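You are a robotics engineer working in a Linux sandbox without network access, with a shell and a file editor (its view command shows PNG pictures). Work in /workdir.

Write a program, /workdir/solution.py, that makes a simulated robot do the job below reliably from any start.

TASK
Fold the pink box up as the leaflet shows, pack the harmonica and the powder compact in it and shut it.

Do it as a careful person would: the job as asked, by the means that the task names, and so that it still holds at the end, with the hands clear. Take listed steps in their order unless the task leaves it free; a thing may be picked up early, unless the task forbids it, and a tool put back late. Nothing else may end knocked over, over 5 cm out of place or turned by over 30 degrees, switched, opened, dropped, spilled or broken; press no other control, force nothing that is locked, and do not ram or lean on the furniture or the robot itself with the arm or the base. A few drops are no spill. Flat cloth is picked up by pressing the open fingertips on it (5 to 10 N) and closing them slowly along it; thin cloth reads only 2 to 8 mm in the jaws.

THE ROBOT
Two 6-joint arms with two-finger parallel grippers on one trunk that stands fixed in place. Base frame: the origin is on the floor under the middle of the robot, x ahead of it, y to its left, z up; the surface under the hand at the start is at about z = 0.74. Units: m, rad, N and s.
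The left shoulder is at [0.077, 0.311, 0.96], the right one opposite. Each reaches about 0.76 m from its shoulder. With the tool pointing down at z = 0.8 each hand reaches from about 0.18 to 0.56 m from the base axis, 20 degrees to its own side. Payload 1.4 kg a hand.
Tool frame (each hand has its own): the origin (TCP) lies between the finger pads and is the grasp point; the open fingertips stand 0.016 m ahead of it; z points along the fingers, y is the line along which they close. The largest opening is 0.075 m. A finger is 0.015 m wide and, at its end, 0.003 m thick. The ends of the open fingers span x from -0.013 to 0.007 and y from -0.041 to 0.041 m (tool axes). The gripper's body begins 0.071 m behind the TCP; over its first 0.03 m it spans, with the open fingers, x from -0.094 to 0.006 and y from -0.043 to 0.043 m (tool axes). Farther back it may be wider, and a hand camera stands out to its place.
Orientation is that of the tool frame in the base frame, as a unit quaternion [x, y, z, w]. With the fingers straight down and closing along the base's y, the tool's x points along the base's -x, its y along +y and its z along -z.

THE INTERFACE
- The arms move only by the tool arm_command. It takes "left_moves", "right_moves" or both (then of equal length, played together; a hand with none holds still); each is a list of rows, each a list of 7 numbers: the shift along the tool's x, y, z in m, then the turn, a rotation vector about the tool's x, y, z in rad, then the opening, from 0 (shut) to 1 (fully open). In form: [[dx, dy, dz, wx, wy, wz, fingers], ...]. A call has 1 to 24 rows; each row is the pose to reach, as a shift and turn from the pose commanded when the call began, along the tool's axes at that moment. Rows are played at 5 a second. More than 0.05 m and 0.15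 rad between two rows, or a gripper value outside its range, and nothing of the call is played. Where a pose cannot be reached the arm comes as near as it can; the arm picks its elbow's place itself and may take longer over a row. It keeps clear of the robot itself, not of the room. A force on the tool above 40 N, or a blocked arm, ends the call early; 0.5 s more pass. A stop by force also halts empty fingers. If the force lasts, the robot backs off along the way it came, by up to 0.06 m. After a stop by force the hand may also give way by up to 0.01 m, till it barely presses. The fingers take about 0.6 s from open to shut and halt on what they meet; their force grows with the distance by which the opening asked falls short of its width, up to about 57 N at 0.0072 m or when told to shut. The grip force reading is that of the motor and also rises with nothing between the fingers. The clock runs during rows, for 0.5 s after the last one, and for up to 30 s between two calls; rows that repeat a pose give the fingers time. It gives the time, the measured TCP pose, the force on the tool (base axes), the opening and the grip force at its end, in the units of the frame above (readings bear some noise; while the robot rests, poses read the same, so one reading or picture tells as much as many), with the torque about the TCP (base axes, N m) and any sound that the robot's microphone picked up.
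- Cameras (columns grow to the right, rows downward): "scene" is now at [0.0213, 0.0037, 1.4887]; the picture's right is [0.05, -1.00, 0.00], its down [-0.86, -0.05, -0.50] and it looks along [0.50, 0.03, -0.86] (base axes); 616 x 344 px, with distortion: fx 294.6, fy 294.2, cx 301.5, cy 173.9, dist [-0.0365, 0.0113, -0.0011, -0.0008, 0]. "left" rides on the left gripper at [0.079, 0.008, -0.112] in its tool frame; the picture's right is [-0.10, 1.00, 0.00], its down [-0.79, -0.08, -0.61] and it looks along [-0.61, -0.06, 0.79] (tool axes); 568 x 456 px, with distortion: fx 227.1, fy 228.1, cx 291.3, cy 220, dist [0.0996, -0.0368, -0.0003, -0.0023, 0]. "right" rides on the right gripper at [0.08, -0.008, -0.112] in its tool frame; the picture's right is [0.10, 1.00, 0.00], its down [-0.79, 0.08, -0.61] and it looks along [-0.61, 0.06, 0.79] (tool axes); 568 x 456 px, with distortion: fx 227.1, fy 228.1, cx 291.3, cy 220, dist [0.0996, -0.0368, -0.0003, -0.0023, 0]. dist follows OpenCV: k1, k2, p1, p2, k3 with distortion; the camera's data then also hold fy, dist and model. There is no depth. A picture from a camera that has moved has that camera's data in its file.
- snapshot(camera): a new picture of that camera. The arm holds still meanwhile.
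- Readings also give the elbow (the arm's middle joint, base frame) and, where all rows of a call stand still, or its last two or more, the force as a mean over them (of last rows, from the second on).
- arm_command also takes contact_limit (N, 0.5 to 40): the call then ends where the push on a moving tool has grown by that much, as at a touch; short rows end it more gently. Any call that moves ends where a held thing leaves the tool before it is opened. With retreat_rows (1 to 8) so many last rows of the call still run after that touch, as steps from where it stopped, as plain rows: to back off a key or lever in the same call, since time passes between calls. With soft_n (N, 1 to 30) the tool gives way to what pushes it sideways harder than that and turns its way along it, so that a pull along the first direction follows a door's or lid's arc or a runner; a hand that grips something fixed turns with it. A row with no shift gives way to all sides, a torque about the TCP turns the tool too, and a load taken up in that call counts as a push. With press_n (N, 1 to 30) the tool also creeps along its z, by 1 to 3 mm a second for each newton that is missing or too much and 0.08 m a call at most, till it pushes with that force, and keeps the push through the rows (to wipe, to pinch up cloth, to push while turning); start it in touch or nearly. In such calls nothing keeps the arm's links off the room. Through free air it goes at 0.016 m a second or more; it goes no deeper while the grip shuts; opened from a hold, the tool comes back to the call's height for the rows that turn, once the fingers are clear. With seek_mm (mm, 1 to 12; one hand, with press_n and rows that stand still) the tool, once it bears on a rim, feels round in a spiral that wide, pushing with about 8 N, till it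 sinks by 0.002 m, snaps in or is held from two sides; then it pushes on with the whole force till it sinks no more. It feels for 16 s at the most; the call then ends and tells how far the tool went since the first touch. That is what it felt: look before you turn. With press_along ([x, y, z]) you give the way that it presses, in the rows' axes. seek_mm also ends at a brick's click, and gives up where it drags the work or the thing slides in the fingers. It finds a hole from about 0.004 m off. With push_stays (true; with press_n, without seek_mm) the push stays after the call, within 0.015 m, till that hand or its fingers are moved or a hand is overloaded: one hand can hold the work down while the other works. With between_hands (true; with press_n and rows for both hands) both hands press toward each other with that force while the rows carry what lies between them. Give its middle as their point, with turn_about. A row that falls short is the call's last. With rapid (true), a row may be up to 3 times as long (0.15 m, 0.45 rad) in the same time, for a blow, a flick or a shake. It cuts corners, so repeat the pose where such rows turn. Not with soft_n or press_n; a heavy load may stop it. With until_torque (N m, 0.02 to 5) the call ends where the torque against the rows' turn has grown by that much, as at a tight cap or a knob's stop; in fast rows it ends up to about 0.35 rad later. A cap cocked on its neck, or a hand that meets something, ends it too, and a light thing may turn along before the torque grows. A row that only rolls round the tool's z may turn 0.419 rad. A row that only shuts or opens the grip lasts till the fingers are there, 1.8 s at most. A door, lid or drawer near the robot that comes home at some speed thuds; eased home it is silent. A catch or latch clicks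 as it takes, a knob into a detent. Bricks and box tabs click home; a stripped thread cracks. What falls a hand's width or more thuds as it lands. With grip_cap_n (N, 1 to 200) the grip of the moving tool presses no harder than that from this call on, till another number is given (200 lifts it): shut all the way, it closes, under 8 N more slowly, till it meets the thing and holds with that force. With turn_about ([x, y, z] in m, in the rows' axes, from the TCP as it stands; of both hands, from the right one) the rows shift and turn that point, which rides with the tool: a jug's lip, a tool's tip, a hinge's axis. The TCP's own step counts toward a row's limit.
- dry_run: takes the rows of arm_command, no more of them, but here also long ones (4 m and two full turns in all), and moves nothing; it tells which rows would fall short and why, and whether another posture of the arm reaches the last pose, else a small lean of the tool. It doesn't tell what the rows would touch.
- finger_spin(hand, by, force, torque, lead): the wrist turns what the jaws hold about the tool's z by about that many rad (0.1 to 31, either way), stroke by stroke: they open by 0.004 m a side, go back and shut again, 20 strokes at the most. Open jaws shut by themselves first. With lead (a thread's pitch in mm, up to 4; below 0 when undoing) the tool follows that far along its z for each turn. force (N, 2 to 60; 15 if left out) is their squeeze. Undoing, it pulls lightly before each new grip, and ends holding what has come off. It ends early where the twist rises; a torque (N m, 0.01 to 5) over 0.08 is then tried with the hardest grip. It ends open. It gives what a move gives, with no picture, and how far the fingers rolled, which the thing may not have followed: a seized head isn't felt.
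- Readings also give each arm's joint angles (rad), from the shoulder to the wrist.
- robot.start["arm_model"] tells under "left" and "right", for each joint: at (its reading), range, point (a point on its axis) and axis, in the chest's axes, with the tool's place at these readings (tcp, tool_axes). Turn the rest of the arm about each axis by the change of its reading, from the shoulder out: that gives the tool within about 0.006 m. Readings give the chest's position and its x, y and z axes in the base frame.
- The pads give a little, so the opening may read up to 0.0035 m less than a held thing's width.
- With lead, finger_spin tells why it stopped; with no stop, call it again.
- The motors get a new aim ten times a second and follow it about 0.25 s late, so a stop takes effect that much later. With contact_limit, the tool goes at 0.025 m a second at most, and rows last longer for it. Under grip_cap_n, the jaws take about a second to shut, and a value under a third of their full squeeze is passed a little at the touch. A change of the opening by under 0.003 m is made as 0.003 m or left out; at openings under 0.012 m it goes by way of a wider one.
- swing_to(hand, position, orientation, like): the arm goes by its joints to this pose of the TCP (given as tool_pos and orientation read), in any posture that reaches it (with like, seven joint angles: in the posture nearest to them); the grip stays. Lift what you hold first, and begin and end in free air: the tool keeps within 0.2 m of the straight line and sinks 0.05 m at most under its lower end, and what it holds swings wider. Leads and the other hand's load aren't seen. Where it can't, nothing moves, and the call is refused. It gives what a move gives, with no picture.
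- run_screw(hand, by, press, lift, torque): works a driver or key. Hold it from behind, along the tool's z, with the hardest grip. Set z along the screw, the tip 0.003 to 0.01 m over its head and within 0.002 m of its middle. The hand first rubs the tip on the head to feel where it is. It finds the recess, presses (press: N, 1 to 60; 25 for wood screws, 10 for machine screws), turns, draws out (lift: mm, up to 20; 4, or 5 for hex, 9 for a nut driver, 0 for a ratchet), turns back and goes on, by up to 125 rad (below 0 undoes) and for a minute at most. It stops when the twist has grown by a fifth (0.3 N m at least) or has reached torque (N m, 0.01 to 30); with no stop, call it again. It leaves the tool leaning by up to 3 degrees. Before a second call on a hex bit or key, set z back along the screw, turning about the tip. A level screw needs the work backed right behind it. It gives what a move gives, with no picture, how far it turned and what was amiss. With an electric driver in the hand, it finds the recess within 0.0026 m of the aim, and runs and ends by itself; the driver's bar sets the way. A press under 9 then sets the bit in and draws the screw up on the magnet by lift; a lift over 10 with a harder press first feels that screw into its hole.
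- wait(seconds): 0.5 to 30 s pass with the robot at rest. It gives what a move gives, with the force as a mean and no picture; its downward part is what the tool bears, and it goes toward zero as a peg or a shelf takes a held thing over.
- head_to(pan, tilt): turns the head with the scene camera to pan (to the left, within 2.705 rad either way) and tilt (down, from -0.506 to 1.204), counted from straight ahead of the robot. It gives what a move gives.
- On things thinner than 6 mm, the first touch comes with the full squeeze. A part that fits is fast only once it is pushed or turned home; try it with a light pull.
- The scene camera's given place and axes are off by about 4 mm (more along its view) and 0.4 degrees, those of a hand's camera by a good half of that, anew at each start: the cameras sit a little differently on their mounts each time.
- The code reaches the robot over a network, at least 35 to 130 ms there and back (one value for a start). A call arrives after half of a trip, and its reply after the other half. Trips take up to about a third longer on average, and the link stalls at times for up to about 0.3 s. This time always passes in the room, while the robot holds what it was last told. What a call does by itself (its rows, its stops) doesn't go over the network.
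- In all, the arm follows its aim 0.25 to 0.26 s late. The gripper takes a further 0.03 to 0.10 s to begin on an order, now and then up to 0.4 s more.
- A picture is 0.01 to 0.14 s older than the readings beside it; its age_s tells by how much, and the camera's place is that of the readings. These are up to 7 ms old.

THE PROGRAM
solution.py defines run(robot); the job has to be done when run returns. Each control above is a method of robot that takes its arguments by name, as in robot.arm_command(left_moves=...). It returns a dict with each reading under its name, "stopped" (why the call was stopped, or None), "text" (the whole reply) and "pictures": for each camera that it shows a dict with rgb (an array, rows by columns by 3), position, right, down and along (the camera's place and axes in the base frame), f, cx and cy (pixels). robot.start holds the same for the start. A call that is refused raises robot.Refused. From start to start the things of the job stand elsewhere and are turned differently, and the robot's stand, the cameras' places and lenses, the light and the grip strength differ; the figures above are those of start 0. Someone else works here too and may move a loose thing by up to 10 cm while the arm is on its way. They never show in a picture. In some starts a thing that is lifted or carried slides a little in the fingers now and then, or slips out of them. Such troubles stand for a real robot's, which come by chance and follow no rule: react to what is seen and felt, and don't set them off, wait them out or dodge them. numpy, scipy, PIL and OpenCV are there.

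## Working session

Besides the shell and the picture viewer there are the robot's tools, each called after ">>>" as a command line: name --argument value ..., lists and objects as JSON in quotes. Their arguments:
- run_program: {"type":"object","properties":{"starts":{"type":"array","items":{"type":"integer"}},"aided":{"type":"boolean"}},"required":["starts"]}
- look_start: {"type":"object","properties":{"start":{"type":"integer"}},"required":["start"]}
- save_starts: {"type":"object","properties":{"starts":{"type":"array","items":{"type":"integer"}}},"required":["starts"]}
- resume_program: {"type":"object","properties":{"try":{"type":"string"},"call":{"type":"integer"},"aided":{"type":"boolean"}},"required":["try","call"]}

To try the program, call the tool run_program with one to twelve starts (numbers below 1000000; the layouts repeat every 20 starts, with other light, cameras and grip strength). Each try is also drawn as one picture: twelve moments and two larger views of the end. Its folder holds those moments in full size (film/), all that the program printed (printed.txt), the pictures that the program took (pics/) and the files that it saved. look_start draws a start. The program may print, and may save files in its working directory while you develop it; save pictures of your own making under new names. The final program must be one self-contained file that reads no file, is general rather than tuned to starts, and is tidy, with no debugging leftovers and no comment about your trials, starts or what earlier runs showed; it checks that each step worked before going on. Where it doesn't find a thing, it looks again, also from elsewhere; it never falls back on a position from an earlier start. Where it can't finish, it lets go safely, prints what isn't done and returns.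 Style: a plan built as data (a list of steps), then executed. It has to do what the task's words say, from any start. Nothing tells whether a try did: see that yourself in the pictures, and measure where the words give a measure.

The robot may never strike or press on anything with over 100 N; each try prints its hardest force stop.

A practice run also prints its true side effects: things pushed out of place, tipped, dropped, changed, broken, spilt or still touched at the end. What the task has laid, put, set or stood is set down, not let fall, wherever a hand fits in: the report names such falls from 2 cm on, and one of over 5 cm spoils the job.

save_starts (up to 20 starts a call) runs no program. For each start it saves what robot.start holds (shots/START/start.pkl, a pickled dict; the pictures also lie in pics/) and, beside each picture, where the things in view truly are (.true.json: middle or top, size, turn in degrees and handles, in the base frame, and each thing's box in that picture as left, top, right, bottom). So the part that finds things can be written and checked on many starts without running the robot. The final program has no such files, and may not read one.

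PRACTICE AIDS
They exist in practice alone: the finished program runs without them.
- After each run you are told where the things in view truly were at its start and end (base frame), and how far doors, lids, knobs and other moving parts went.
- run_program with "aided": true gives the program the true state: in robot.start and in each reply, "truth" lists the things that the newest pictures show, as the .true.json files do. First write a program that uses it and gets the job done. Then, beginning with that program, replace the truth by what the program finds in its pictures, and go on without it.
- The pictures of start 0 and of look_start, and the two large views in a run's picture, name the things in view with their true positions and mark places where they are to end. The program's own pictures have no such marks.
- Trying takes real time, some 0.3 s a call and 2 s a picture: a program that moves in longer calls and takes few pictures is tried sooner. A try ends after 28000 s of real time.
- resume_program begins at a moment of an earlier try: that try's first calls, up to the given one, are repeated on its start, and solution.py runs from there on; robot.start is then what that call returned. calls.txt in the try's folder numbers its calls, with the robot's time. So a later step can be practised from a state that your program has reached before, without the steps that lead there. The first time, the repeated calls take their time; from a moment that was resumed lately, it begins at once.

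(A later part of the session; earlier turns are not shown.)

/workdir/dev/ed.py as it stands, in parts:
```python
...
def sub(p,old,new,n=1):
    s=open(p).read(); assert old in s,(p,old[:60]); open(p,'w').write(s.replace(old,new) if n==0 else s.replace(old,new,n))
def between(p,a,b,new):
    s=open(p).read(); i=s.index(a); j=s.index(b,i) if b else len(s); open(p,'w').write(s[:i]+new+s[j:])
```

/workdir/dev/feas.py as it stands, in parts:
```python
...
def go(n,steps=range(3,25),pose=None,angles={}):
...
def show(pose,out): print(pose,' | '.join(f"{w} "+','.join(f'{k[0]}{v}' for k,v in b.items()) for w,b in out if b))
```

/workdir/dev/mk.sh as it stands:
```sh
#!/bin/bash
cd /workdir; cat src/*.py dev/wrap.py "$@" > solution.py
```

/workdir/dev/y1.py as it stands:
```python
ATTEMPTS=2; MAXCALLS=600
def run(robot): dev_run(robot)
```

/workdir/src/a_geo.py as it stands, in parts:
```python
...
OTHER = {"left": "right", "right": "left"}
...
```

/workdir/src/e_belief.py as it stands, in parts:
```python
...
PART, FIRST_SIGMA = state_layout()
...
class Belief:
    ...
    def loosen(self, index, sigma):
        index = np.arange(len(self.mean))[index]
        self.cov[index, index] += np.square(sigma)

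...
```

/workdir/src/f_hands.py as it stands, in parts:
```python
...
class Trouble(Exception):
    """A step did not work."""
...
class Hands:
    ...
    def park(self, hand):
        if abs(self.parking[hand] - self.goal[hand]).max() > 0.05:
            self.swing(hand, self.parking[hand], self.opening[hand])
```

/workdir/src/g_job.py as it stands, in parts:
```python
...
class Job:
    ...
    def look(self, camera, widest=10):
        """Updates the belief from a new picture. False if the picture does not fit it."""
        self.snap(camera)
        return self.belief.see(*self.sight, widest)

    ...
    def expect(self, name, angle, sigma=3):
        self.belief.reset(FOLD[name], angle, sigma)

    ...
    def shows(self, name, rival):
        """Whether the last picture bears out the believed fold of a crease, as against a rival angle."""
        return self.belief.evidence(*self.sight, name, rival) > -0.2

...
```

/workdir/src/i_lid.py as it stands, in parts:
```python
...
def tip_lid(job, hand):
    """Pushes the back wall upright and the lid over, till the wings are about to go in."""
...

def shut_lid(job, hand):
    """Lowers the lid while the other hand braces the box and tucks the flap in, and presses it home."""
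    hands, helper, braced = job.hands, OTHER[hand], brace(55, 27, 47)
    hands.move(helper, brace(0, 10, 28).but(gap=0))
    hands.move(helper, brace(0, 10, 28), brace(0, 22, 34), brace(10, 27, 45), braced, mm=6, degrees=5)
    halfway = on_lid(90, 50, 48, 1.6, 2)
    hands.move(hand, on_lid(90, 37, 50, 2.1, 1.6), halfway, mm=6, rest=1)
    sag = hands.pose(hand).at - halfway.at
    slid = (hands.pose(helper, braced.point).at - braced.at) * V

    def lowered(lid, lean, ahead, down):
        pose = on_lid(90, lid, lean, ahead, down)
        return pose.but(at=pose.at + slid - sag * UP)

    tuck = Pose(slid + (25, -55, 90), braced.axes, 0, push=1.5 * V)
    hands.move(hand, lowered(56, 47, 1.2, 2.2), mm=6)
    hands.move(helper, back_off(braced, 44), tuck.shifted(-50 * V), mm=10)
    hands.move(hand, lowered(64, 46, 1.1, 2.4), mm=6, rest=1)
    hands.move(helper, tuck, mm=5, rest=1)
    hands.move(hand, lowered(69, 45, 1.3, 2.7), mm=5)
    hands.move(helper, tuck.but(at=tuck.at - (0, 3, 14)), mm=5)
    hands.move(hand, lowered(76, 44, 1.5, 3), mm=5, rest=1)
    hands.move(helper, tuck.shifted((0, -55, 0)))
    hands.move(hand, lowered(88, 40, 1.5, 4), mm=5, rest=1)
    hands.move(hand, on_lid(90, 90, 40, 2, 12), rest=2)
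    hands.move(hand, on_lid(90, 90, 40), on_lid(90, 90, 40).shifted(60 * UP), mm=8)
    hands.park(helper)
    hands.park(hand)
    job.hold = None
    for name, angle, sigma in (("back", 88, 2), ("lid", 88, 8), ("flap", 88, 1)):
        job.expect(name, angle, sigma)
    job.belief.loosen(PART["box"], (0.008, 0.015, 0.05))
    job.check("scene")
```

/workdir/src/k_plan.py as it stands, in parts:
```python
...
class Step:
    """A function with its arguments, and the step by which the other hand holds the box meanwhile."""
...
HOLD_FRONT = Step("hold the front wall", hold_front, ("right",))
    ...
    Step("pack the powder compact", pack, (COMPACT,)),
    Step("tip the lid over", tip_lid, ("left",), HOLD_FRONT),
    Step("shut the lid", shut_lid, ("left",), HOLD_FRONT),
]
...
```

```bash
cd /workdir && cat src/j_things.py
```

```text
# ---------------------------------------------------------------- the things to pack

FINE_CELL = 0.0015


def harmonica_regions(along, across):
    return (along < 43) & (across < 10), (along < 68) & (across < 32) & ((along > 50) | (across > 15))


def compact_regions(along, across):
    radius = np.hypot(along, across)
    return (radius > 16) & (radius < 24), (radius > 29) & (radius < 46)


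def mean_over(image, region):
    """The mean of an image over a region, for each place of the region within it."""
    return cv2.matchTemplate(image, (region / region.sum()).astype(np.float32), cv2.TM_CCORR)


@dataclass(frozen=True)
class Thing:
    """A thing to pack: its size (mm), how it looks, the hand that takes it, and its berth and heading in the box.

    `mark` maps its top's colour in a view; `regions` gives where that colour is and the ground around it."""
    name: str
    length: float
    width: float
    height: float
    mark: object
    regions: object
    hand: str
    berth: tuple
    heading: np.ndarray

    @property
    def round(self):
        return self.length == self.width

    def seek(self, view, camera, centre, half, floor=0.0):
        """Its (x, y, yaw) within a rectangle, or None; camera is the true place of the view's camera."""
        points = level_grid(centre, np.add(half, 0.072), FINE_CELL, (floor + self.height) / 1000)
        marks = view.from_above(self.mark(view), camera, points)
        ground = view.from_above(abs(view.card_or_wood), camera, points) * (1 - marks)
        x, y = np.mgrid[-47:48, -47:48] * FINE_CELL * 1000

        def match(yaw):
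            along, across = np.cos(yaw) * x + np.sin(yaw) * y, np.cos(yaw) * y - np.sin(yaw) * x
            top, around = self.regions(abs(along), abs(across))
            free = np.minimum(mean_over(ground, around & (across > 0)), mean_over(ground, around & (across < 0)))
            scores = gaussian_filter(mean_over(marks, top) * free, 1.0)
            i, j = np.unravel_index(scores.argmax(), scores.shape)
            return scores[i, j], *points[i + 47, j + 47, :2], yaw

        best = match(0.0)
        for turns in () if self.round else (np.arange(0.15, np.pi, 0.15), np.arange(-0.12, 0.13, 0.03)):
            best = max(best, *map(match, best[3] + turns))
        return np.array(best[1:]) if best[0] > 0.55 else None


HARMONICA = Thing("harmonica", 102, 27, 19, View.steel, harmonica_regions, "left", (0, 29), U)
COMPACT = Thing("powder compact", 56, 56, 17, View.enamel, compact_regions, "right", (0, -25), V)
THINGS = (HARMONICA, COMPACT)
# How high over the ground the fingertips hold a thing (mm), and how hard (N).
GRIP_HEIGHT, GRIP_FORCE = 4.5, 24
# The height (mm) that large things on the table are taken to have.
CLUTTER_HEIGHT = 80


def locate(job, thing):
    for view in head_views(job):
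        place = thing.seek(view, job.viewpoint(), (0.45, 0.03), (0.27, 0.44))
        if place is not None:
            return place
    raise Trouble(f"the {thing.name} is not to be seen")


def map_cells(points):
    """Row and column, in the map of the table, of points in the base frame."""
    return (points[..., :2] - MAP_POINTS[0, 0, :2]) / MAP_CELL


def clutter_map(job):
    """The cells in which the last picture shows something else than table or card."""
    view = job.sight[1]
    other = view.from_above(view.card_or_wood == 0, job.viewpoint()) > 0.5
    return cv2.morphologyEx(other.astype(np.uint8), cv2.MORPH_OPEN, np.ones((4, 4)))


def card_edges(job):
    """Points on the edges of the box as it is folded now, in box axes."""
    poses = panel_poses(job.belief.angles()).values()
    R, t = (np.array([pose[i] for pose in poses])[EDGE_PANEL] for i in (0, 1))
    return np.einsum("nij,nj->ni", R, EDGE_POINT) + t


def height_map(job):
    """How high (mm) a hand had better stay over each cell, for the box and the large things in the last picture."""
    large = cv2.morphologyEx(clutter_map(job), cv2.MORPH_OPEN, np.ones((17, 17)))
    heights, edges, (B, centre) = large * float(CLUTTER_HEIGHT), card_edges(job), job.belief.box()
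    cells = np.clip(np.round(map_cells(centre + edges @ B.T / 1000)), 0, np.subtract(heights.shape, 1))
    np.maximum.at(heights, tuple(cells.astype(int).T), edges[:, 2])
    return 8 + grey_dilation(heights, structure=-12 * np.maximum(np.hypot(*np.mgrid[-6:7, -6:7]) - 1, 0))


def hand_outline(gap):
    """Points on the underside of the fingers, of the gripper's body and of the camera, in tool axes."""
    fingers = [(x, side * (gap / 2 + FINGER + 0.36 * (TIP - z) * (x > 0)), z) for side in (-1, 1)
               for z, back in ((0, -20), (-15, -35), (-30, -55), (-36, -75), (-42, -94)) for x in (6, back)]
    body = [(x, y, -55) for x in (6, -44, -94) for y in (-43, 0, 43)]
    return np.array(fingers + body + [(x, y, -100) for x in (62, 100) for y in (-21, 21)])


@dataclass(frozen=True)
class Grasp:
    """A way to hold a thing that lies at (x, y, yaw): the fingers lean by `pitch` to the heading, by `roll` to its left."""
    thing: Thing
    place: np.ndarray
    heading: np.ndarray
    pitch: float
    roll: float = 0

    def axes(self, heading):
        return turn(heading, np.radians(self.roll)) @ frame(leaning(heading, self.pitch), np.cross(UP, heading))

    def pose(self, job, spare=0.0):
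        """The jaws about the thing, so many mm wider than it."""
        along = turn(UP, self.place[2])[:, 0]
        axes = self.axes(self.heading if self.thing.round else along * np.sign(along @ self.heading))
        gap = min(self.thing.width + spare, WIDE)
        height = GRIP_HEIGHT + gap / 2 * abs(axes[2, 1])
        return job.on_table(np.r_[self.place[:2], TABLE + height / 1000], axes, gap=gap, point=(-2, 0, TIP))

    def crowding(self, job, heights):
        """How deep (mm) the hand dips into a map of heights, with a little more for its lean."""
        pose, (B, centre) = self.pose(job, 32), job.belief.box()
        points = pose.at + (hand_outline(pose.gap) - pose.point) @ pose.axes.T
        dips = map_coordinates(heights, map_cells(centre + points @ B.T / 1000).T, order=1) - points[:, 2]
        return max(dips.max(), 0) + 0.05 * self.pitch + 0.2 * abs(self.roll)


def best_grasp(job, thing, place, heights, pitches=(8, 16, 24)):
    """The grasp that the arm reaches and that keeps the hand off what stands around."""
    yaws = np.radians(range(0, 360, 20)) if thing.round else place[2] + np.array([0, np.pi])
    grasps = [Grasp(thing, place, turn(UP, yaw)[:, 0], pitch, roll) for yaw in yaws for pitch in pitches
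              for roll in ((0,) if thing.round else range(-21, 22, 7))]
    costs, best, least = [grasp.crowding(job, heights) for grasp in grasps], None, np.inf
    for i in np.argsort(costs):
        if costs[i] < least:
            pose = grasps[i].pose(job)
            cost = costs[i] + 3 * job.hands.strain(thing.hand, pose) + job.hands.strain(thing.hand, pose.shifted(130 * UP)) / 3
            best, least = (grasps[i], cost) if cost < least else (best, least)
    return best


def holds(job, thing):
    return abs(job.hands.gap(thing.hand) - thing.width) < 10


def check_held(job, thing):
    if not holds(job, thing):
        raise Trouble(f"the {thing.name} is not in the jaws")


def take(job, thing, place, heights):
    """Looks at a thing from close by, till it is right under the hand, and grips it."""
    hands, hand, grasp = job.hands, thing.hand, best_grasp(job, thing, place, heights)
    for _ in range(4):
        hands.travel(hand, grasp.pose(job, 50).shifted(125 * UP))
        hands.move(hand, grasp.pose(job, 50).shifted(65 * UP))
        place = thing.seek(job.snap(hand), job.viewpoint(), grasp.place[:2], (0.11, 0.11))
        if place is None:
            raise Trouble(f"the {thing.name} is not where it was")
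        if np.linalg.norm(place[:2] - grasp.place[:2]) < 0.02 and abs(np.sin(place[2] - grasp.place[2])) < 0.3:
            break
        hands.move(hand, grasp.pose(job, 50).shifted(125 * UP))
        grasp = best_grasp(job, thing, place, heights)
    else:
        raise Trouble(f"the {thing.name} does not stay put")
    grasp = replace(grasp, place=place)
    around, grip = grasp.pose(job, 32), grasp.pose(job).but(gap=0)
    hands.move(hand, around.shifted(24 * UP), mm=14)
    hands.learn_trim(hand)
    hands.move(hand, around, mm=6)
    job.taken = grasp
    hands.move(hand, grip.but(gap=thing.width + 4), grip, rest=3, grip_cap_n=GRIP_FORCE)
    check_held(job, thing)


def carry(job, pose, height):
    """Lifts what was taken so high (mm) and brings it over a pose."""
    thing = job.taken.thing
    here = job.hands.pose(thing.hand, pose.point).but(gap=0)
    job.hands.move(thing.hand, here.shifted((height - here.at[2]) * UP), mm=14)
    check_held(job, thing)
    job.hands.travel(thing.hand, pose.but(gap=0).shifted(height * UP))
    check_held(job, thing)


def set_down(job, pose):
    """Lowers what was taken till it lies, lets go of it and takes the hand up."""
    hands, thing, pose = job.hands, job.taken.thing, pose.but(gap=0)
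    hand, free = thing.hand, pose.but(gap=thing.width + 14)
    hands.move(hand, pose.shifted(16 * UP), mm=14)
    hands.learn_trim(hand)
    check_held(job, thing)
    hands.move(hand, pose.but(push=-1.5 * UP), mm=4, rest=1)
    hands.move(hand, free.but(gap=thing.width), free, rest=2, grip_cap_n=200)
    job.taken = None
    hands.move(hand, free.shifted(30 * UP), free.shifted(110 * UP), mm=14)


def over_all(job):
    """A height (mm) at which a carried thing clears the box and the clutter."""
    return 30 + max(card_edges(job)[:, 2].max(), CLUTTER_HEIGHT)


def put_back(job):
    """Lays a thing that is still in the jaws where it was taken."""
    if job.taken and holds(job, job.taken.thing):
        carry(job, job.taken.pose(job), over_all(job))
        set_down(job, job.taken.pose(job))
    job.taken = None


def is_packed(job, thing, place):
    """Whether a thing lies within the box, out of the way of the wings and the flap."""
    B, centre = job.belief.box()
    half = (thing.length - thing.width) / 2 * B.T @ turn(UP, place[2])[:, 0]
    extent = abs(B.T @ (np.r_[place[:2], TABLE] - centre) * 1000 - 2 * V) + abs(half) + thing.width / 2
    return extent[0] < 72 and extent[1] < 64


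def pack(job, thing):
    place = locate(job, thing)
    if is_packed(job, thing, place):
        return
    job.check("scene")
    take(job, thing, place, height_map(job))
    berth = Pose((*thing.berth, CARD + GRIP_HEIGHT), replace(job.taken, roll=0).axes(thing.heading), 0, (-2, 0, TIP))
    carry(job, berth, over_all(job))
    job.hands.move(thing.hand, berth.shifted(88 * UP))
    job.check(thing.hand)
    set_down(job, berth)
    job.hands.park(thing.hand)
    job.check("scene")
    if not is_packed(job, thing, locate(job, thing)):
        raise Trouble(f"the {thing.name} does not lie in the box")


# ---------------------------------------------------------------- room to work

def clearance(taken):
    """The distance in mm from each cell of a map to the nearest taken one."""
    return cv2.distanceTransform((taken == 0).astype(np.uint8), cv2.DIST_L2, 5) * MAP_CELL * 1000


def middle_of_table(job):
    """The y halfway between whatever stands to the left and to the right of the box."""
    x, y = MAP_POINTS[:, 0, 0], MAP_POINTS[0, :, 1]
    blocked = median_filter(clutter_map(job)[(x > 0.48) & (x < 0.62)].mean(0), 25) > 0.55
    centre = job.belief.mean[1]
    return (y[blocked & (y > centre)].min(initial=0.5) + y[blocked & (y < centre)].max(initial=-0.5)) / 2


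def swept_map(job, goal):
    """The cells that the box covers at a goal, and those that it crosses on its way there."""
    start, covers = job.belief.mean[PART["box"]], []
    for share in np.linspace(0, 1, 9):
        x, y, yaw = start + share * np.r_[goal[:2] - start[:2], way_to(job, goal)[1]]
        covers.append(np.zeros(MAP_POINTS.shape[:2], np.uint8))
        for name, (R, t) in panel_poses(job.belief.angles()).items():
            corners = (np.pad(PANELS[name][3][0], ((0, 0), (0, 1))) @ R.T + t) @ turn(UP, yaw).T / 1000 + (x, y, 0)
            cv2.fillConvexPoly(covers[-1], np.round(map_cells(corners)[:, ::-1]).astype(np.int32), 1)
    return covers[-1] | (np.max(covers, 0) & (clearance(covers[0]) > 6))


def free_spot(job, thing, place):
    """Where to put a thing that is in the way of the box's next move; None if it may stay."""
    def room(distances, spots):
        half = (thing.length - thing.width) / 2000 * np.stack([np.cos(spots[:, 2]), np.sin(spots[:, 2])], 1)
        return np.min([map_coordinates(distances, map_cells(spots[:, :2] + k * half).T, order=1)
                       for k in (-1, 0, 1)], 0) - thing.width / 2

    from_box = clearance(swept_map(job, job.work_place))
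    if room(from_box, place[None])[0] > 18:
        return None
    clutter = clutter_map(job) & (np.linalg.norm(MAP_POINTS[..., :2] - place[:2], axis=2) > thing.length / 2000 + 0.02)
    spots = np.array([(*point[:2], yaw) for point in level_grid(place[:2], (0.16, 0.16), 0.008).reshape(-1, 3)
                      for yaw in np.radians([0, 45, 90, 135])])
    reach = np.linalg.norm(spots[:, :2] - job.belief.arms[thing.hand].points[0][:2], axis=1)
    lack = np.maximum(28 - room(from_box, spots), 0) + 0.6 * np.maximum(45 - room(clearance(clutter), spots), 0)
    cost = lack + 400 * np.maximum(reach - 0.55, 0) + 50 * np.linalg.norm(spots[:, :2] - place[:2], axis=1)
    return spots[np.argmin(cost + 1000 * (spots[:, 0] < 0.45))]


def make_room(job, place, drift):
    """Chooses the box's next work place and sets aside what is in its way.

    The place is (x, y, yaw in degrees), and drifts so much for each m that the table's middle lies to the left."""
    next(head_views(job))
    job.work_place = (place + np.clip(middle_of_table(job), -0.07, 0.14) * np.array(drift)) * (1, 1, np.pi / 180)
    for thing in THINGS:
        for _ in range(3):
            place = locate(job, thing)
            spot = free_spot(job, thing, place)
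            if spot is None:
                break
            heights = height_map(job)
            take(job, thing, place, heights)
            pose = best_grasp(job, thing, spot, heights, [job.taken.pitch]).pose(job)
            carry(job, pose, over_all(job))
            set_down(job, pose)
```

```bash
cd /workdir && cat dev/ed.py && cat dev/feas.py && cat src/e_belief.py
```

```text
import os; os.chdir('/workdir')
def sub(p,old,new,n=1):
    s=open(p).read(); assert old in s,(p,old[:60]); open(p,'w').write(s.replace(old,new) if n==0 else s.replace(old,new,n))
def between(p,a,b,new):
    s=open(p).read(); i=s.index(a); j=s.index(b,i) if b else len(s); open(p,'w').write(s[:i]+new+s[j:])
"""python3 dev/feas.py x,y,yaw ... [steps=a:b] [v] : runs PLAN of solution.py kinematically at these box poses"""
import sys,types,os,itertools; sys.path.insert(0,'/workdir/dev')
from mock import *
os.makedirs('/tmp/mock',exist_ok=True); os.chdir('/tmp/mock')
M=types.ModuleType('sol'); sys.modules['sol']=M; G=M.__dict__; G['MOCK']=True
exec(compile(open('/workdir/solution.py').read().replace('miss > WORST_MISS','False'),'/workdir/solution.py','exec'),G)
VERB='v' in sys.argv; LIM={'high':-12,'miss':-2,'table':4,'limit':-10,'arms':14,'stand':-1,'clutter':20}
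_s=G['Hands'].solve; BAD=[]
def solve(self,h,pose,seed=None):
    r=_s(self,h,pose,seed)
    if r[2]>3: BAD.append((round(r[2]),h[0],np.round(pose.at),np.round(pose.axes[:,2],2).tolist(),np.round(r[0],2).tolist()))
    return r
G['Hands'].solve=solve
def go(n,steps=range(3,25),pose=None,angles={}):
    M=Mock(n,G); job=G['JOB']=G['Job'](G['Spy'](M)); G['OFFSET'][:2]=OFF[n]; T={t['name']:t for t in M.start['truth']}
    for k in('harmonica','powder compact'): G['PLACES'][k]=np.r_[T[k]['centre'][:2],np.radians(T[k]['yaw'])]
    G['make_room'](job,*G['PLAN'][3 if steps[0]<17 else 16].arguments)
    t=T['pink box']; job.belief.mean[:3]=job.work_place if steps[0]>4 else [*t['centre'][:2],np.radians(t['yaw'])]
    if pose: job.belief.mean[:3]=job.work_place=np.array([pose[0]/1000,pose[1]/1000,np.radians(pose[2])])
    for k,a in angles.items(): job.belief.mean[G['FOLD'][k]]=a
    for h in('left','right'): job.hands.park(h)
    out=[]
    for i in steps:
        step=G['PLAN'][i]; G['WORST'].clear(); BAD.clear()
        try: G['carry_out'](job,G['replace'](step,work=G['make_room']) if step.work.__name__=='make_room' else step)
        except G['Trouble'] as e: G['WORST']['T'+str(e)[:20]]=-99
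        bad={k:v for k,v in G['WORST'].items() if v<LIM.get(k,0)}; out.append((i,bad))
        for k in bad if VERB else (): print('    ',i,k,bad[k],G['WHY'].get(k,''))
        if VERB and BAD: print('    ',i,len(BAD),*max(BAD,key=lambda b:b[0]))
    return out
OFF=[(50,0),(0,-50),(-50,50),(0,-100),(0,50),(-50,50),(-50,-50),(0,100),(0,0),(-50,0),(0,0),(0,-50),(0,-50),(0,-50),(0,0),(-50,-50),(0,100),(-50,-50),(-50,0),(50,0)]
def show(pose,out): print(pose,' | '.join(f"{w} "+','.join(f'{k[0]}{v}' for k,v in b.items()) for w,b in out if b))

# ---------------------------------------------------------------- what the robot believes

def state_layout():
    """Name -> slice of the estimated state, and each part's first uncertainty (m, rad; folds in degrees)."""
    flaw = np.r_[np.radians([1.5, 2.5, 2.5, 2.5, 2, 2]), [0.007] * 3, np.radians([0.5, 0.5])]
    parts = {"box": [0.02, 0.02, 0.1], "folds": [0.01] * len(CREASES), "slack": np.radians([0.15] * 6),
             "left": flaw, "right": flaw,
             "left camera": [0.002, 0.002, 0.005] + [0.005] * 3,
             "right camera": [0.002, 0.002, 0.005] + [0.005] * 3,
             "scene camera": [0.004, 0.004, 0.008] + [0.007] * 3}
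    ends = np.cumsum([len(part) for part in parts.values()])
    return ({name: slice(end - len(part), end) for (name, part), end in zip(parts.items(), ends)},
            np.concatenate(list(parts.values())))


PART, FIRST_SIGMA = state_layout()
FOLD = {name: PART["folds"].start + i for i, name in enumerate(CREASES)}


class Belief:
    """A Gaussian estimate of the box's place and folds, and of the errors of the arms and cameras."""

    def __init__(self, start):
        self.arms = {hand: Arm(start, hand) for hand in HANDS}
        self.mean, self.cov = np.zeros(len(FIRST_SIGMA)), np.diag(FIRST_SIGMA ** 2)
        self.mounts = {}
        for hand in HANDS:
            R = Rotation.from_quat(start[hand + "_orientation"]).as_matrix()
            axes, place = View(start["pictures"][hand]).place
            self.mounts[hand] = (R.T @ axes, R.T @ (place - start[hand + "_tool_pos"]))

    def flaw(self, hand):
        return self.mean[PART[hand]]

    def box(self, state=None):
        x, y, yaw = (self.mean if state is None else state)[PART["box"]]
        return turn(UP, yaw), np.array([x, y, TABLE])

    def angles(self, state=None):
        return dict(zip(CREASES, (self.mean if state is None else state)[PART["folds"]]))

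    def reset(self, index, value, sigma):
        """Forgets what was known about a part of the state."""
        self.mean[index] = value
        self.cov[index, :] = 0
        self.cov[:, index] = 0
        self.loosen(index, sigma)

    def loosen(self, index, sigma):
        index = np.arange(len(self.mean))[index]
        self.cov[index, index] += np.square(sigma)

    def mounted(self, camera, place, state):
        """A camera's axes and place, corrected for how it sits on its mount."""
        error = state[PART[camera + " camera"]]
        return place[0] @ from_rotvec(error[3:]), place[1] + place[0] @ error[:3]

    def camera(self, camera, view, q, state):
        """Where the camera truly was, in the base frame, when it took the view."""
        if camera == "scene":
            return self.mounted(camera, view.place, state)
        R, place = self.arms[camera].pose(q + state[PART["slack"]], state[PART[camera]])
        axes, offset = self.mounted(camera, self.mounts[camera], state)
        return R @ axes, place + R @ offset

    def model(self, camera, view, q):
        def in_camera(state):
            axes, place = self.camera(camera, view, q, state)
            B, centre = self.box(state)
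            R, t = axes.T @ B, axes.T @ (centre - place) * 1000
            angles = self.angles(state)
            return {name: (R @ r, R @ s + t) for name, (r, s) in panel_poses(angles).items()}, angles
        return in_camera

    def see(self, camera, view, q, widest):
        """Takes in a view of the box, whose outline is sought within so many pixels. False if it does not fit."""
        self.reset(PART["slack"], 0, FIRST_SIGMA[PART["slack"]])
        reaches = [reach for reach in (32, 24, 16, 10, 6, 4, 3, 3) if reach <= widest]
        mean, cov, agree, sought = view.fit(self.model(camera, view, q), self.mean, self.cov, reaches)
        if len(agree) < max(25, 0.38 * sought):
            return False
        self.mean, self.cov = mean, cov
        return True

    def silhouette(self, camera, view, q, name, angle):
        """The pixels that the box would cover with one crease folded to this angle."""
        state = self.mean.copy()
        state[FOLD[name]] = angle
        return view.draw_box(*self.model(camera, view, q)(state), scale=1)[0]

    def evidence(self, camera, view, q, name, rival):
        """From -1 to 1: how well a view bears out the believed fold of a crease, as against a rival angle."""
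        believed, other = (self.silhouette(camera, view, q, name, angle) for angle in (self.mean[FOLD[name]], rival))
        votes = (believed - other) * view.card_or_wood
        return votes.sum() / max(abs(votes).sum(), 30)

    def likeliest_fold(self, camera, view, q, name):
        return max(range(-16, 100, 6), key=lambda angle: (self.silhouette(camera, view, q, name, angle) * view.card_or_wood).sum())

    def see_fingertips(self, hand, views):
        """Corrects a hand camera's mount by where the open fingertips show in its pictures."""
        bright = np.median([view.bright for view in views], 0).astype(np.float32)
        for side in (-1, 1):
            def pixel(state):
                axes, offset = self.mounted(hand, self.mounts[hand], state)
                return views[0].pixels((np.array([6, side * 38.6, 16]) - offset * 1000) @ axes)

            found = dark_tip(bright, pixel(self.mean))
            if found is not None:
                steps = 1e-3 * FIRST_SIGMA
                slope = np.array([pixel(self.mean + e) - pixel(self.mean) for e in np.diag(steps)]).T / steps
                gain = self.cov @ slope.T @ np.linalg.inv(slope @ self.cov @ slope.T + 0.4 ** 2 * np.eye(2))
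                self.mean = self.mean + gain @ (found - pixel(self.mean))
                self.cov = self.cov - gain @ slope @ self.cov

    def search_box(self, view):
        """Seeks the box all over the table in a scene picture, by its silhouette. True if it is there."""
        place = self.camera("scene", view, None, self.mean)
        signs = view.from_above(view.card_or_wood, place)
        state, best = self.mean.copy(), (0, None)
        model = self.model("scene", view, None)
        for turns in (np.arange(-np.pi, np.pi, 0.12), np.arange(-0.1, 0.11, 0.025)):
            state[PART["box"]] = centre = (0.38, 0, 0) if best[1] is None else best[1]
            best = (0, None)
            for yaw in centre[2] + turns:
                state[PART["box"].stop - 1] = yaw
                shape = (view.from_above(view.draw_box(*model(state), scale=1)[0], place) > 0.5).astype(np.uint8)
                pattern = 2.0 * shape - cv2.dilate(shape, np.ones((9, 9)))
                scores = cv2.matchTemplate(np.pad(signs, 70), pattern.astype(np.float32), cv2.TM_CCORR)
                shift = (np.array(np.unravel_index(scores.argmax(), scores.shape)) - 70) * MAP_CELL
                score = scores.max() / max(abs(pattern).sum(), 1)
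                if score > best[0]:
                    best = (score, (*(centre[:2] + shift), yaw))
            if best[0] < 0.35:
                return False
        self.reset(PART["box"], best[1], FIRST_SIGMA[PART["box"]])
        return True
```

```bash
cd /workdir && python3 - <<'E'
exec(open('dev/ed.py').read())
sub('src/i_lid.py','def shut_lid(job, hand):','def lower_lid(job, hand):')
between('src/i_lid.py','    hands.park(helper)\n    hands.park(hand)\n    job.hold = None',None,'''

def shut_lid(job, hand):
    """Shuts the lid, takes the hands away and looks whether it stays shut."""
    tip_lid(job, hand)
    lower_lid(job, hand)
    job.hold = None
    for arm in (OTHER[hand], hand):
        job.hands.park(arm)
    for name, angle, sigma in (("back", 88, 2), ("lid", 88, 8), ("flap", 88, 1)):
        job.expect(name, angle, sigma)
    job.belief.loosen(PART["box"], (0.01, 0.017, 0.07))
    if not (job.look("scene", 16) and job.angle("lid") > 80 and job.shows("lid", 70)):
        for name, angle in (("back", 20), ("lid", 20), ("flap", 70)):
            job.expect(name, angle, 8)
        raise Trouble("the lid does not stay shut")
''')
sub('src/k_plan.py','    Step("tip the lid over", tip_lid, ("left",), HOLD_FRONT),\n','')
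sub('dev/feas.py','range(3,25)','range(3,24)')
E
tail -25 src/i_lid.py; dev/mk.sh dev/y1.py; cd dev; OMP_NUM_THREADS=1 timeout 500 python3 -c "
from feas import *
G['MAXCALLS']=1e9
show(8,go(8,range(3,23)))
"; grep -n "scene\|^== 2[34]" /workdir/runs/083_start30*/log.txt | tail -5; tail -12 /workdir/runs/083_start30*/log.txt
```

```text
    hands.move(hand, lowered(64, 46, 1.1, 2.4), mm=6, rest=1)
    hands.move(helper, tuck, mm=5, rest=1)
    hands.move(hand, lowered(69, 45, 1.3, 2.7), mm=5)
    hands.move(helper, tuck.but(at=tuck.at - (0, 3, 14)), mm=5)
    hands.move(hand, lowered(76, 44, 1.5, 3), mm=5, rest=1)
    hands.move(helper, tuck.shifted((0, -55, 0)))
    hands.move(hand, lowered(88, 40, 1.5, 4), mm=5, rest=1)
    hands.move(hand, on_lid(90, 90, 40, 2, 12), rest=2)
    hands.move(hand, on_lid(90, 90, 40), on_lid(90, 90, 40).shifted(60 * UP), mm=8)


def shut_lid(job, hand):
    """Shuts the lid, takes the hands away and looks whether it stays shut."""
    tip_lid(job, hand)
    lower_lid(job, hand)
    job.hold = None
    for arm in (OTHER[hand], hand):
        job.hands.park(arm)
    for name, angle, sigma in (("back", 88, 2), ("lid", 88, 8), ("flap", 88, 1)):
        job.expect(name, angle, sigma)
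    job.belief.loosen(PART["box"], (0.01, 0.017, 0.07))
    if not (job.look("scene", 16) and job.angle("lid") > 80 and job.shows("lid", 70)):
        for name, angle in (("back", 20), ("lid", 20), ("flap", 70)):
            job.expect(name, angle, 8)
        raise Trouble("the lid does not stay shut")
8 13 c16 | 21 m-88,h-90 | 22 m-94,h-95
380:== 23 shut the lid @407 t=681.5
#414 shut_lid:18 r at [ 25 -57  88] off [ 0 -2 -2] o [0 0 0] F [ 4 -3 -3] gap 0.0 g36
#415 shut_lid:19 l at [ 14 -22 104] off [-1  2 -2] o [0 0 0] F [-5  4  3] gap 0.0 g28
#416 shut_lid:20 r at [ 24 -58  75] off [-1 -1 -1] o [-1  0  0] F [-3  0  3] gap 0.0 g36
#417 shut_lid:21 l at [ 15 -27  90] off [ 0  2 -3] o [0 0 0] F [-3  5  2] gap 0.0 g27
#418 shut_lid:22 r at [  26 -109   90] off [1 0 0] o [0 0 0] F [-3  2  2] gap 0.0 g35
#419 shut_lid:23 l at [ 14 -30  61] off [ -1   2 -10] o [1 0 0] F [-5  3  3] gap 0.0 g27
#420 shut_lid:24 l at [ 13 -30  59] off [-2  3 -5] o [1 0 0] F [ 1  2 13] gap 0.0 g27
#421 shut_lid:25 l at [ 14 -31 120] off [-1  2 -4] o [0 0 0] F [ 1  0 -2] gap 0.0 g27
#424 s(175, 158) box(370,-76,-4) err[-0.3 -3.6 -0.2] rim=82/88 inner=97/92 flap=88/88 harm[368. -48. 752.]y-3 powd[ 366. -100.  751.]y23
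== end @424 t=714.0
PRINT reached the end 424
#425 final box(370,-76,-4)
```

>>> run_program --starts '[43,47,48,51,53,54,55,57,58,59]' --aided true

```text
start 43: the program ran to its end; ended at 840 s after 480 calls; force stops 0; side effects: none; picture: runs/097_start43/film.png
truly, at the start (base frame, m): pink box middle [0.347, -0.032, 0.741], turned -8.0 degrees; harmonica middle [0.588, 0.159, 0.749], turned -125.0 degrees; pink box inside top [0.347, -0.031, 0.743], turned -8.0 degrees; powder compact middle [0.582, -0.267, 0.748], turned -119.0 degrees; cedar block middle [0.295, -0.535, 0.779], turned -73.0 degrees; brush middle [0.37, -0.535, 0.784], turned -88.0 degrees; folded grey shorts middle [0.336, -0.532, 0.763], turned -89.0 degrees; cedar ring middle [0.335, 0.405, 0.79], turned -81.0 degrees; folded black shorts middle [0.323, -0.542, 0.747], turned -91.0 degrees; folded orange t-shirt middle [0.336, 0.41, 0.771], turned -89.0 degrees; folded red t-shirt middle [0.335, 0.402, 0.75], turned -91.0 degrees; green t-shirt middle [0.57, -0.501, 0.776], its own corners (two of the hem, then the upper outer ends) [[0.491, -0.505, 0.745], [0.563, -0.497, 0.745], [0.619, -0.599, 0.745], [0.515, -0.424, 0.745]], the middle of its top edge [0.654, -0.524, 0.749], 21% lying open; pink box lid flap middle [0.389, 0.268, 0.741], turned to 0.0 degrees (shut 90.0, open 0.0); white tray middle [0.567, -0.51, 0.765], turned -90.0 degrees; pink box left lid wing middle [0.278, 0.19, 0.741], turned to 0.0 degrees (shut 90.0, open 0.0); blue shorts middle [0.571, 0.38, 0.775], its own corners (two of the hem, then the upper outer ends) [[0.522, 0.396, 0.745], [0.564, 0.28, 0.745], [0.605, 0.329, 0.745], [0.602, 0.373, 0.745]], the middle of its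 top edge [0.665, 0.409, 0.749], 26% lying open
truly, at the end (base frame, m): pink box middle [0.376, -0.137, 0.741], turned -5.0 degrees; harmonica middle [0.588, 0.159, 0.749], turned -125.0 degrees; pink box inside top [0.376, -0.135, 0.743], turned -5.0 degrees; powder compact middle [0.582, -0.267, 0.748], turned -119.0 degrees; cedar ring middle [0.335, 0.405, 0.79], turned -81.0 degrees; folded orange t-shirt middle [0.336, 0.41, 0.771], turned -89.0 degrees; folded red t-shirt middle [0.335, 0.402, 0.75], turned -91.0 degrees; pink box wall top middle [0.369, -0.21, 0.801], turned to 89.9 degrees (shut 90.0, open 0.0); pink box front wall middle [0.368, -0.213, 0.771], turned to 89.5 degrees (shut 90.0, open 0.0); pink box inner wall middle [0.369, -0.206, 0.771], turned to 89.4 degrees (shut 90.0, open 0.0); cedar block middle [0.295, -0.535, 0.779], turned -73.0 degrees; brush middle [0.37, -0.535, 0.784], turned -88.0 degrees; folded grey shorts middle [0.336, -0.532, 0.763], turned -89.0 degrees; folded black shorts middle [0.323, -0.542, 0.747], turned -91.0 degrees; pink box left side middle [0.294, -0.129, 0.771], turned to 89.4 degrees (shut 90.0, open 0.0); pink box lid flap middle [0.404, 0.165, 0.742], turned to 0.3 degrees (shut 90.0, open 0.0)
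truly, parts that move: pink box lid flap turns from 90 (shut) to 0 (open) degrees: 0 at the start, 0 to 0.4 on the way, 0.3 at the end; pink box left lid wing turns from 90 (shut) to 0 (open) degrees: 0 at the start, 0 to 54.8 on the way, 23.9 at the end; pink box inner wall turns from 90 (shut) to 0 (open) degrees: -0 at the start, -0 to 102.2 on the way, 89.4 at the end; pink box wall top turns from 90 (shut) to 0 (open) degrees: -0 at the start, -0.6 to 97.9 on the way, 89.9 at the end; pink box front wall turns from 90 (shut) to 0 (open) degrees: -0 at the start, -0.5 to 90.6 on the way, 89.5 at the end; pink box lid turns from 90 (shut) to 0 (open) degrees: 0 at the start, -0.2 to 0.9 on the way, 0 at the end; pink box back wall turns from 90 (shut) to 0 (open) degrees: -0 at the start, -1.2 to 1.1 on the way, -0 at the end; pink box left back ear turns from 90 (shut) to 0 (open) degrees: 0 at the start, -39 to 172.1 on the way, 90.8 at the end
#97 Trouble while trying to fold the near side up: the box is not where it was
#182 Trouble while trying to fold the far side up: the box is not where it was
#431 Trouble while trying to fold the near wing: the wing- panel does not stay up
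#473 Trouble while trying to fold the near wing: the wing- panel does not stay up
#473 GAVE UP 17

start 47: the program ran to its end; ended at 249 s after 158 calls; force stops 1, the hardest at 40 N; side effects: none; picture: runs/097_start47/film.png
truly, at the start (base frame, m): pink box middle [0.341, 0.164, 0.741], turned 8.0 degrees; harmonica middle [0.581, 0.31, 0.749], turned -76.0 degrees; pink box inside top [0.341, 0.165, 0.743], turned 8.0 degrees; powder compact middle [0.593, -0.073, 0.748], turned -75.0 degrees; cedar block middle [0.295, -0.335, 0.779], turned -73.0 degrees; brush middle [0.37, -0.335, 0.784], turned -88.0 degrees; pink box left back ear middle [0.217, 0.251, 0.741], turned to 0.0 degrees (shut 90.0, open 0.0); pink box back wall middle [0.326, 0.269, 0.741], turned to -0.0 degrees (shut 90.0, open 0.0); folded grey shorts middle [0.336, -0.332, 0.763], turned -89.0 degrees; pink box left lid wing middle [0.214, 0.359, 0.741], turned to 0.0 degrees (shut 90.0, open 0.0); pink box lid middle [0.313, 0.369, 0.741], turned to 0.0 degrees (shut 90.0, open 0.0); folded black shorts middle [0.323, -0.342, 0.747], turned -91.0 degrees; pink box left side middle [0.231, 0.149, 0.741], turned to -0.0 degrees (shut 90.0, open 0.0); pink box right back ear middle [0.437, 0.28, 0.741], turned to 0.0 degrees (shut 90.0, open 0.0); pink box right lid wing middle [0.411, 0.386, 0.741], turned to 0.0 degrees (shut 90.0, open 0.0); pink box lid flap middle [0.3, 0.465, 0.741], turned to 0.0 degrees (shut 90.0, open 0.0)
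truly, at the end (base frame, m): pink box middle [0.357, 0.082, 0.742], turned 13.0 degrees; harmonica middle [0.581, 0.31, 0.749], turned -76.0 degrees; pink box inside top [0.357, 0.084, 0.743], turned 13.0 degrees; powder compact middle [0.593, -0.073, 0.748], turned -75.0 degrees; cedar block middle [0.295, -0.335, 0.779], turned -73.0 degrees; brush middle [0.37, -0.335, 0.784], turned -88.0 degrees; folded grey shorts middle [0.336, -0.332, 0.763], turned -89.0 degrees; folded black shorts middle [0.323, -0.342, 0.747], turned -91.0 degrees; pink box lid flap middle [0.29, 0.378, 0.742], turned to 0.3 degrees (shut 90.0, open 0.0); pink box lid middle [0.312, 0.285, 0.742], turned to -0.1 degrees (shut 90.0, open 0.0); pink box right lid wing middle [0.408, 0.31, 0.742], turned to 0.3 degrees (shut 90.0, open 0.0); pink box left lid wing middle [0.214, 0.266, 0.742], turned to 0.2 degrees (shut 90.0, open 0.0); pink box back wall middle [0.334, 0.186, 0.742], turned to 0.0 degrees (shut 90.0, open 0.0); cedar ring middle [0.335, 0.605, 0.79], turned -81.0 degrees; pink box left back ear middle [0.229, 0.159, 0.753], turned to 0.1 degrees (shut 90.0, open 0.0); pink box right back ear middle [0.443, 0.207, 0.742], turned to 0.1 degrees (shut 90.0, open 0.0)
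truly, parts that move: pink box left back ear turns from 90 (shut) to 0 (open) degrees: 0 at the start, 0 to 0.1 on the way, 0.1 at the end; pink box back wall turns from 90 (shut) to 0 (open) degrees: -0 at the start, -0.1 to 0.2 on the way, 0 at the end; pink box left lid wing turns from 90 (shut) to 0 (open) degrees: 0 at the start, 0 to 0.2 on the way, 0.2 at the end; pink box lid turns from 90 (shut) to 0 (open) degrees: 0 at the start, -0.2 to 0.1 on the way, -0.1 at the end; pink box left side turns from 90 (shut) to 0 (open) degrees: -0 at the start, -0 to 50.1 on the way, 22.6 at the end; pink box right back ear turns from 90 (shut) to 0 (open) degrees: 0 at the start, 0 to 0.1 on the way, 0.1 at the end; pink box right lid wing turns from 90 (shut) to 0 (open) degrees: 0 at the start, 0 to 0.3 on the way, 0.3 at the end; pink box lid flap turns from 90 (shut) to 0 (open) degrees: 0 at the start, 0 to 0.4 on the way, 0.3 at the end
#133 Trouble while trying to fold the near side up: the side- panel does not stay up
#151 Trouble while trying to fold the near side up: the left arm was stopped: stopped in row 4 (left hand): the force on the tool passed its limit at 40 N (the readings are from after the stop); the commanded pose is now the measured one
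#151 GAVE UP 5

start 48: the program ran to its end; ended at 773 s after 448 calls; force stops 0; side effects: none; picture: runs/097_start48/film.png
truly, at the start (base frame, m): pink box middle [0.368, -0.034, 0.741], turned 27.0 degrees; harmonica middle [0.581, 0.255, 0.749], turned -178.0 degrees; pink box inside top [0.367, -0.032, 0.743], turned 27.0 degrees; powder compact middle [0.563, -0.15, 0.748], turned -111.0 degrees; cedar ring middle [0.335, 0.505, 0.79], turned -81.0 degrees; folded orange t-shirt middle [0.336, 0.51, 0.771], turned -89.0 degrees; folded red t-shirt middle [0.335, 0.502, 0.75], turned -91.0 degrees; pink box left front ear middle [0.315, -0.175, 0.741], turned to -0.0 degrees (shut 90.0, open 0.0); pink box front wall middle [0.416, -0.128, 0.741], turned to -0.0 degrees (shut 90.0, open 0.0); pink box wall top middle [0.431, -0.158, 0.741], turned to -0.0 degrees (shut 90.0, open 0.0); pink box inner wall middle [0.445, -0.187, 0.741], turned to -0.0 degrees (shut 90.0, open 0.0); pink box left side middle [0.269, -0.084, 0.741], turned to -0.0 degrees (shut 90.0, open 0.0); pink box right front ear middle [0.513, -0.075, 0.741], turned to -0.0 degrees (shut 90.0, open 0.0); pink box right side middle [0.467, 0.017, 0.741], turned to -0.0 degrees (shut 90.0, open 0.0); blue shorts middle [0.571, 0.48, 0.775], its own corners (two of the hem, then the upper outer ends) [[0.522, 0.496, 0.745], [0.564, 0.38, 0.745], [0.605, 0.428, 0.745], [0.602, 0.473, 0.745]], the middle of its top edge [0.665, 0.509, 0.749], 26% lying open; pink box left back ear middle [0.222, 0.008, 0.741], turned to 0.0 degrees (shut 90.0, open 0.0)
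truly, at the end (base frame, m): pink box middle [0.375, -0.055, 0.741], turned -6.0 degrees; harmonica middle [0.581, 0.255, 0.749], turned -178.0 degrees; pink box inside top [0.375, -0.054, 0.743], turned -6.0 degrees; powder compact middle [0.563, -0.15, 0.748], turned -111.0 degrees; cedar block middle [0.295, -0.435, 0.779], turned -73.0 degrees; brush middle [0.37, -0.435, 0.784], turned -88.0 degrees; folded grey shorts middle [0.336, -0.432, 0.763], turned -89.0 degrees; cedar ring middle [0.335, 0.505, 0.79], turned -81.0 degrees; folded black shorts middle [0.323, -0.442, 0.747], turned -91.0 degrees; folded orange t-shirt middle [0.336, 0.51, 0.771], turned -89.0 degrees; folded red t-shirt middle [0.335, 0.502, 0.75], turned -91.0 degrees; pink box lid flap middle [0.406, 0.247, 0.742], turned to 0.4 degrees (shut 90.0, open 0.0); pink box left lid wing middle [0.3, 0.164, 0.751], turned to 25.5 degrees (shut 90.0, open 0.0); pink box wall top middle [0.367, -0.128, 0.8], turned to 91.6 degrees (shut 90.0, open 0.0); pink box front wall middle [0.367, -0.132, 0.771], turned to 89.5 degrees (shut 90.0, open 0.0); pink box inner wall middle [0.368, -0.125, 0.771], turned to 87.7 degrees (shut 90.0, open 0.0)
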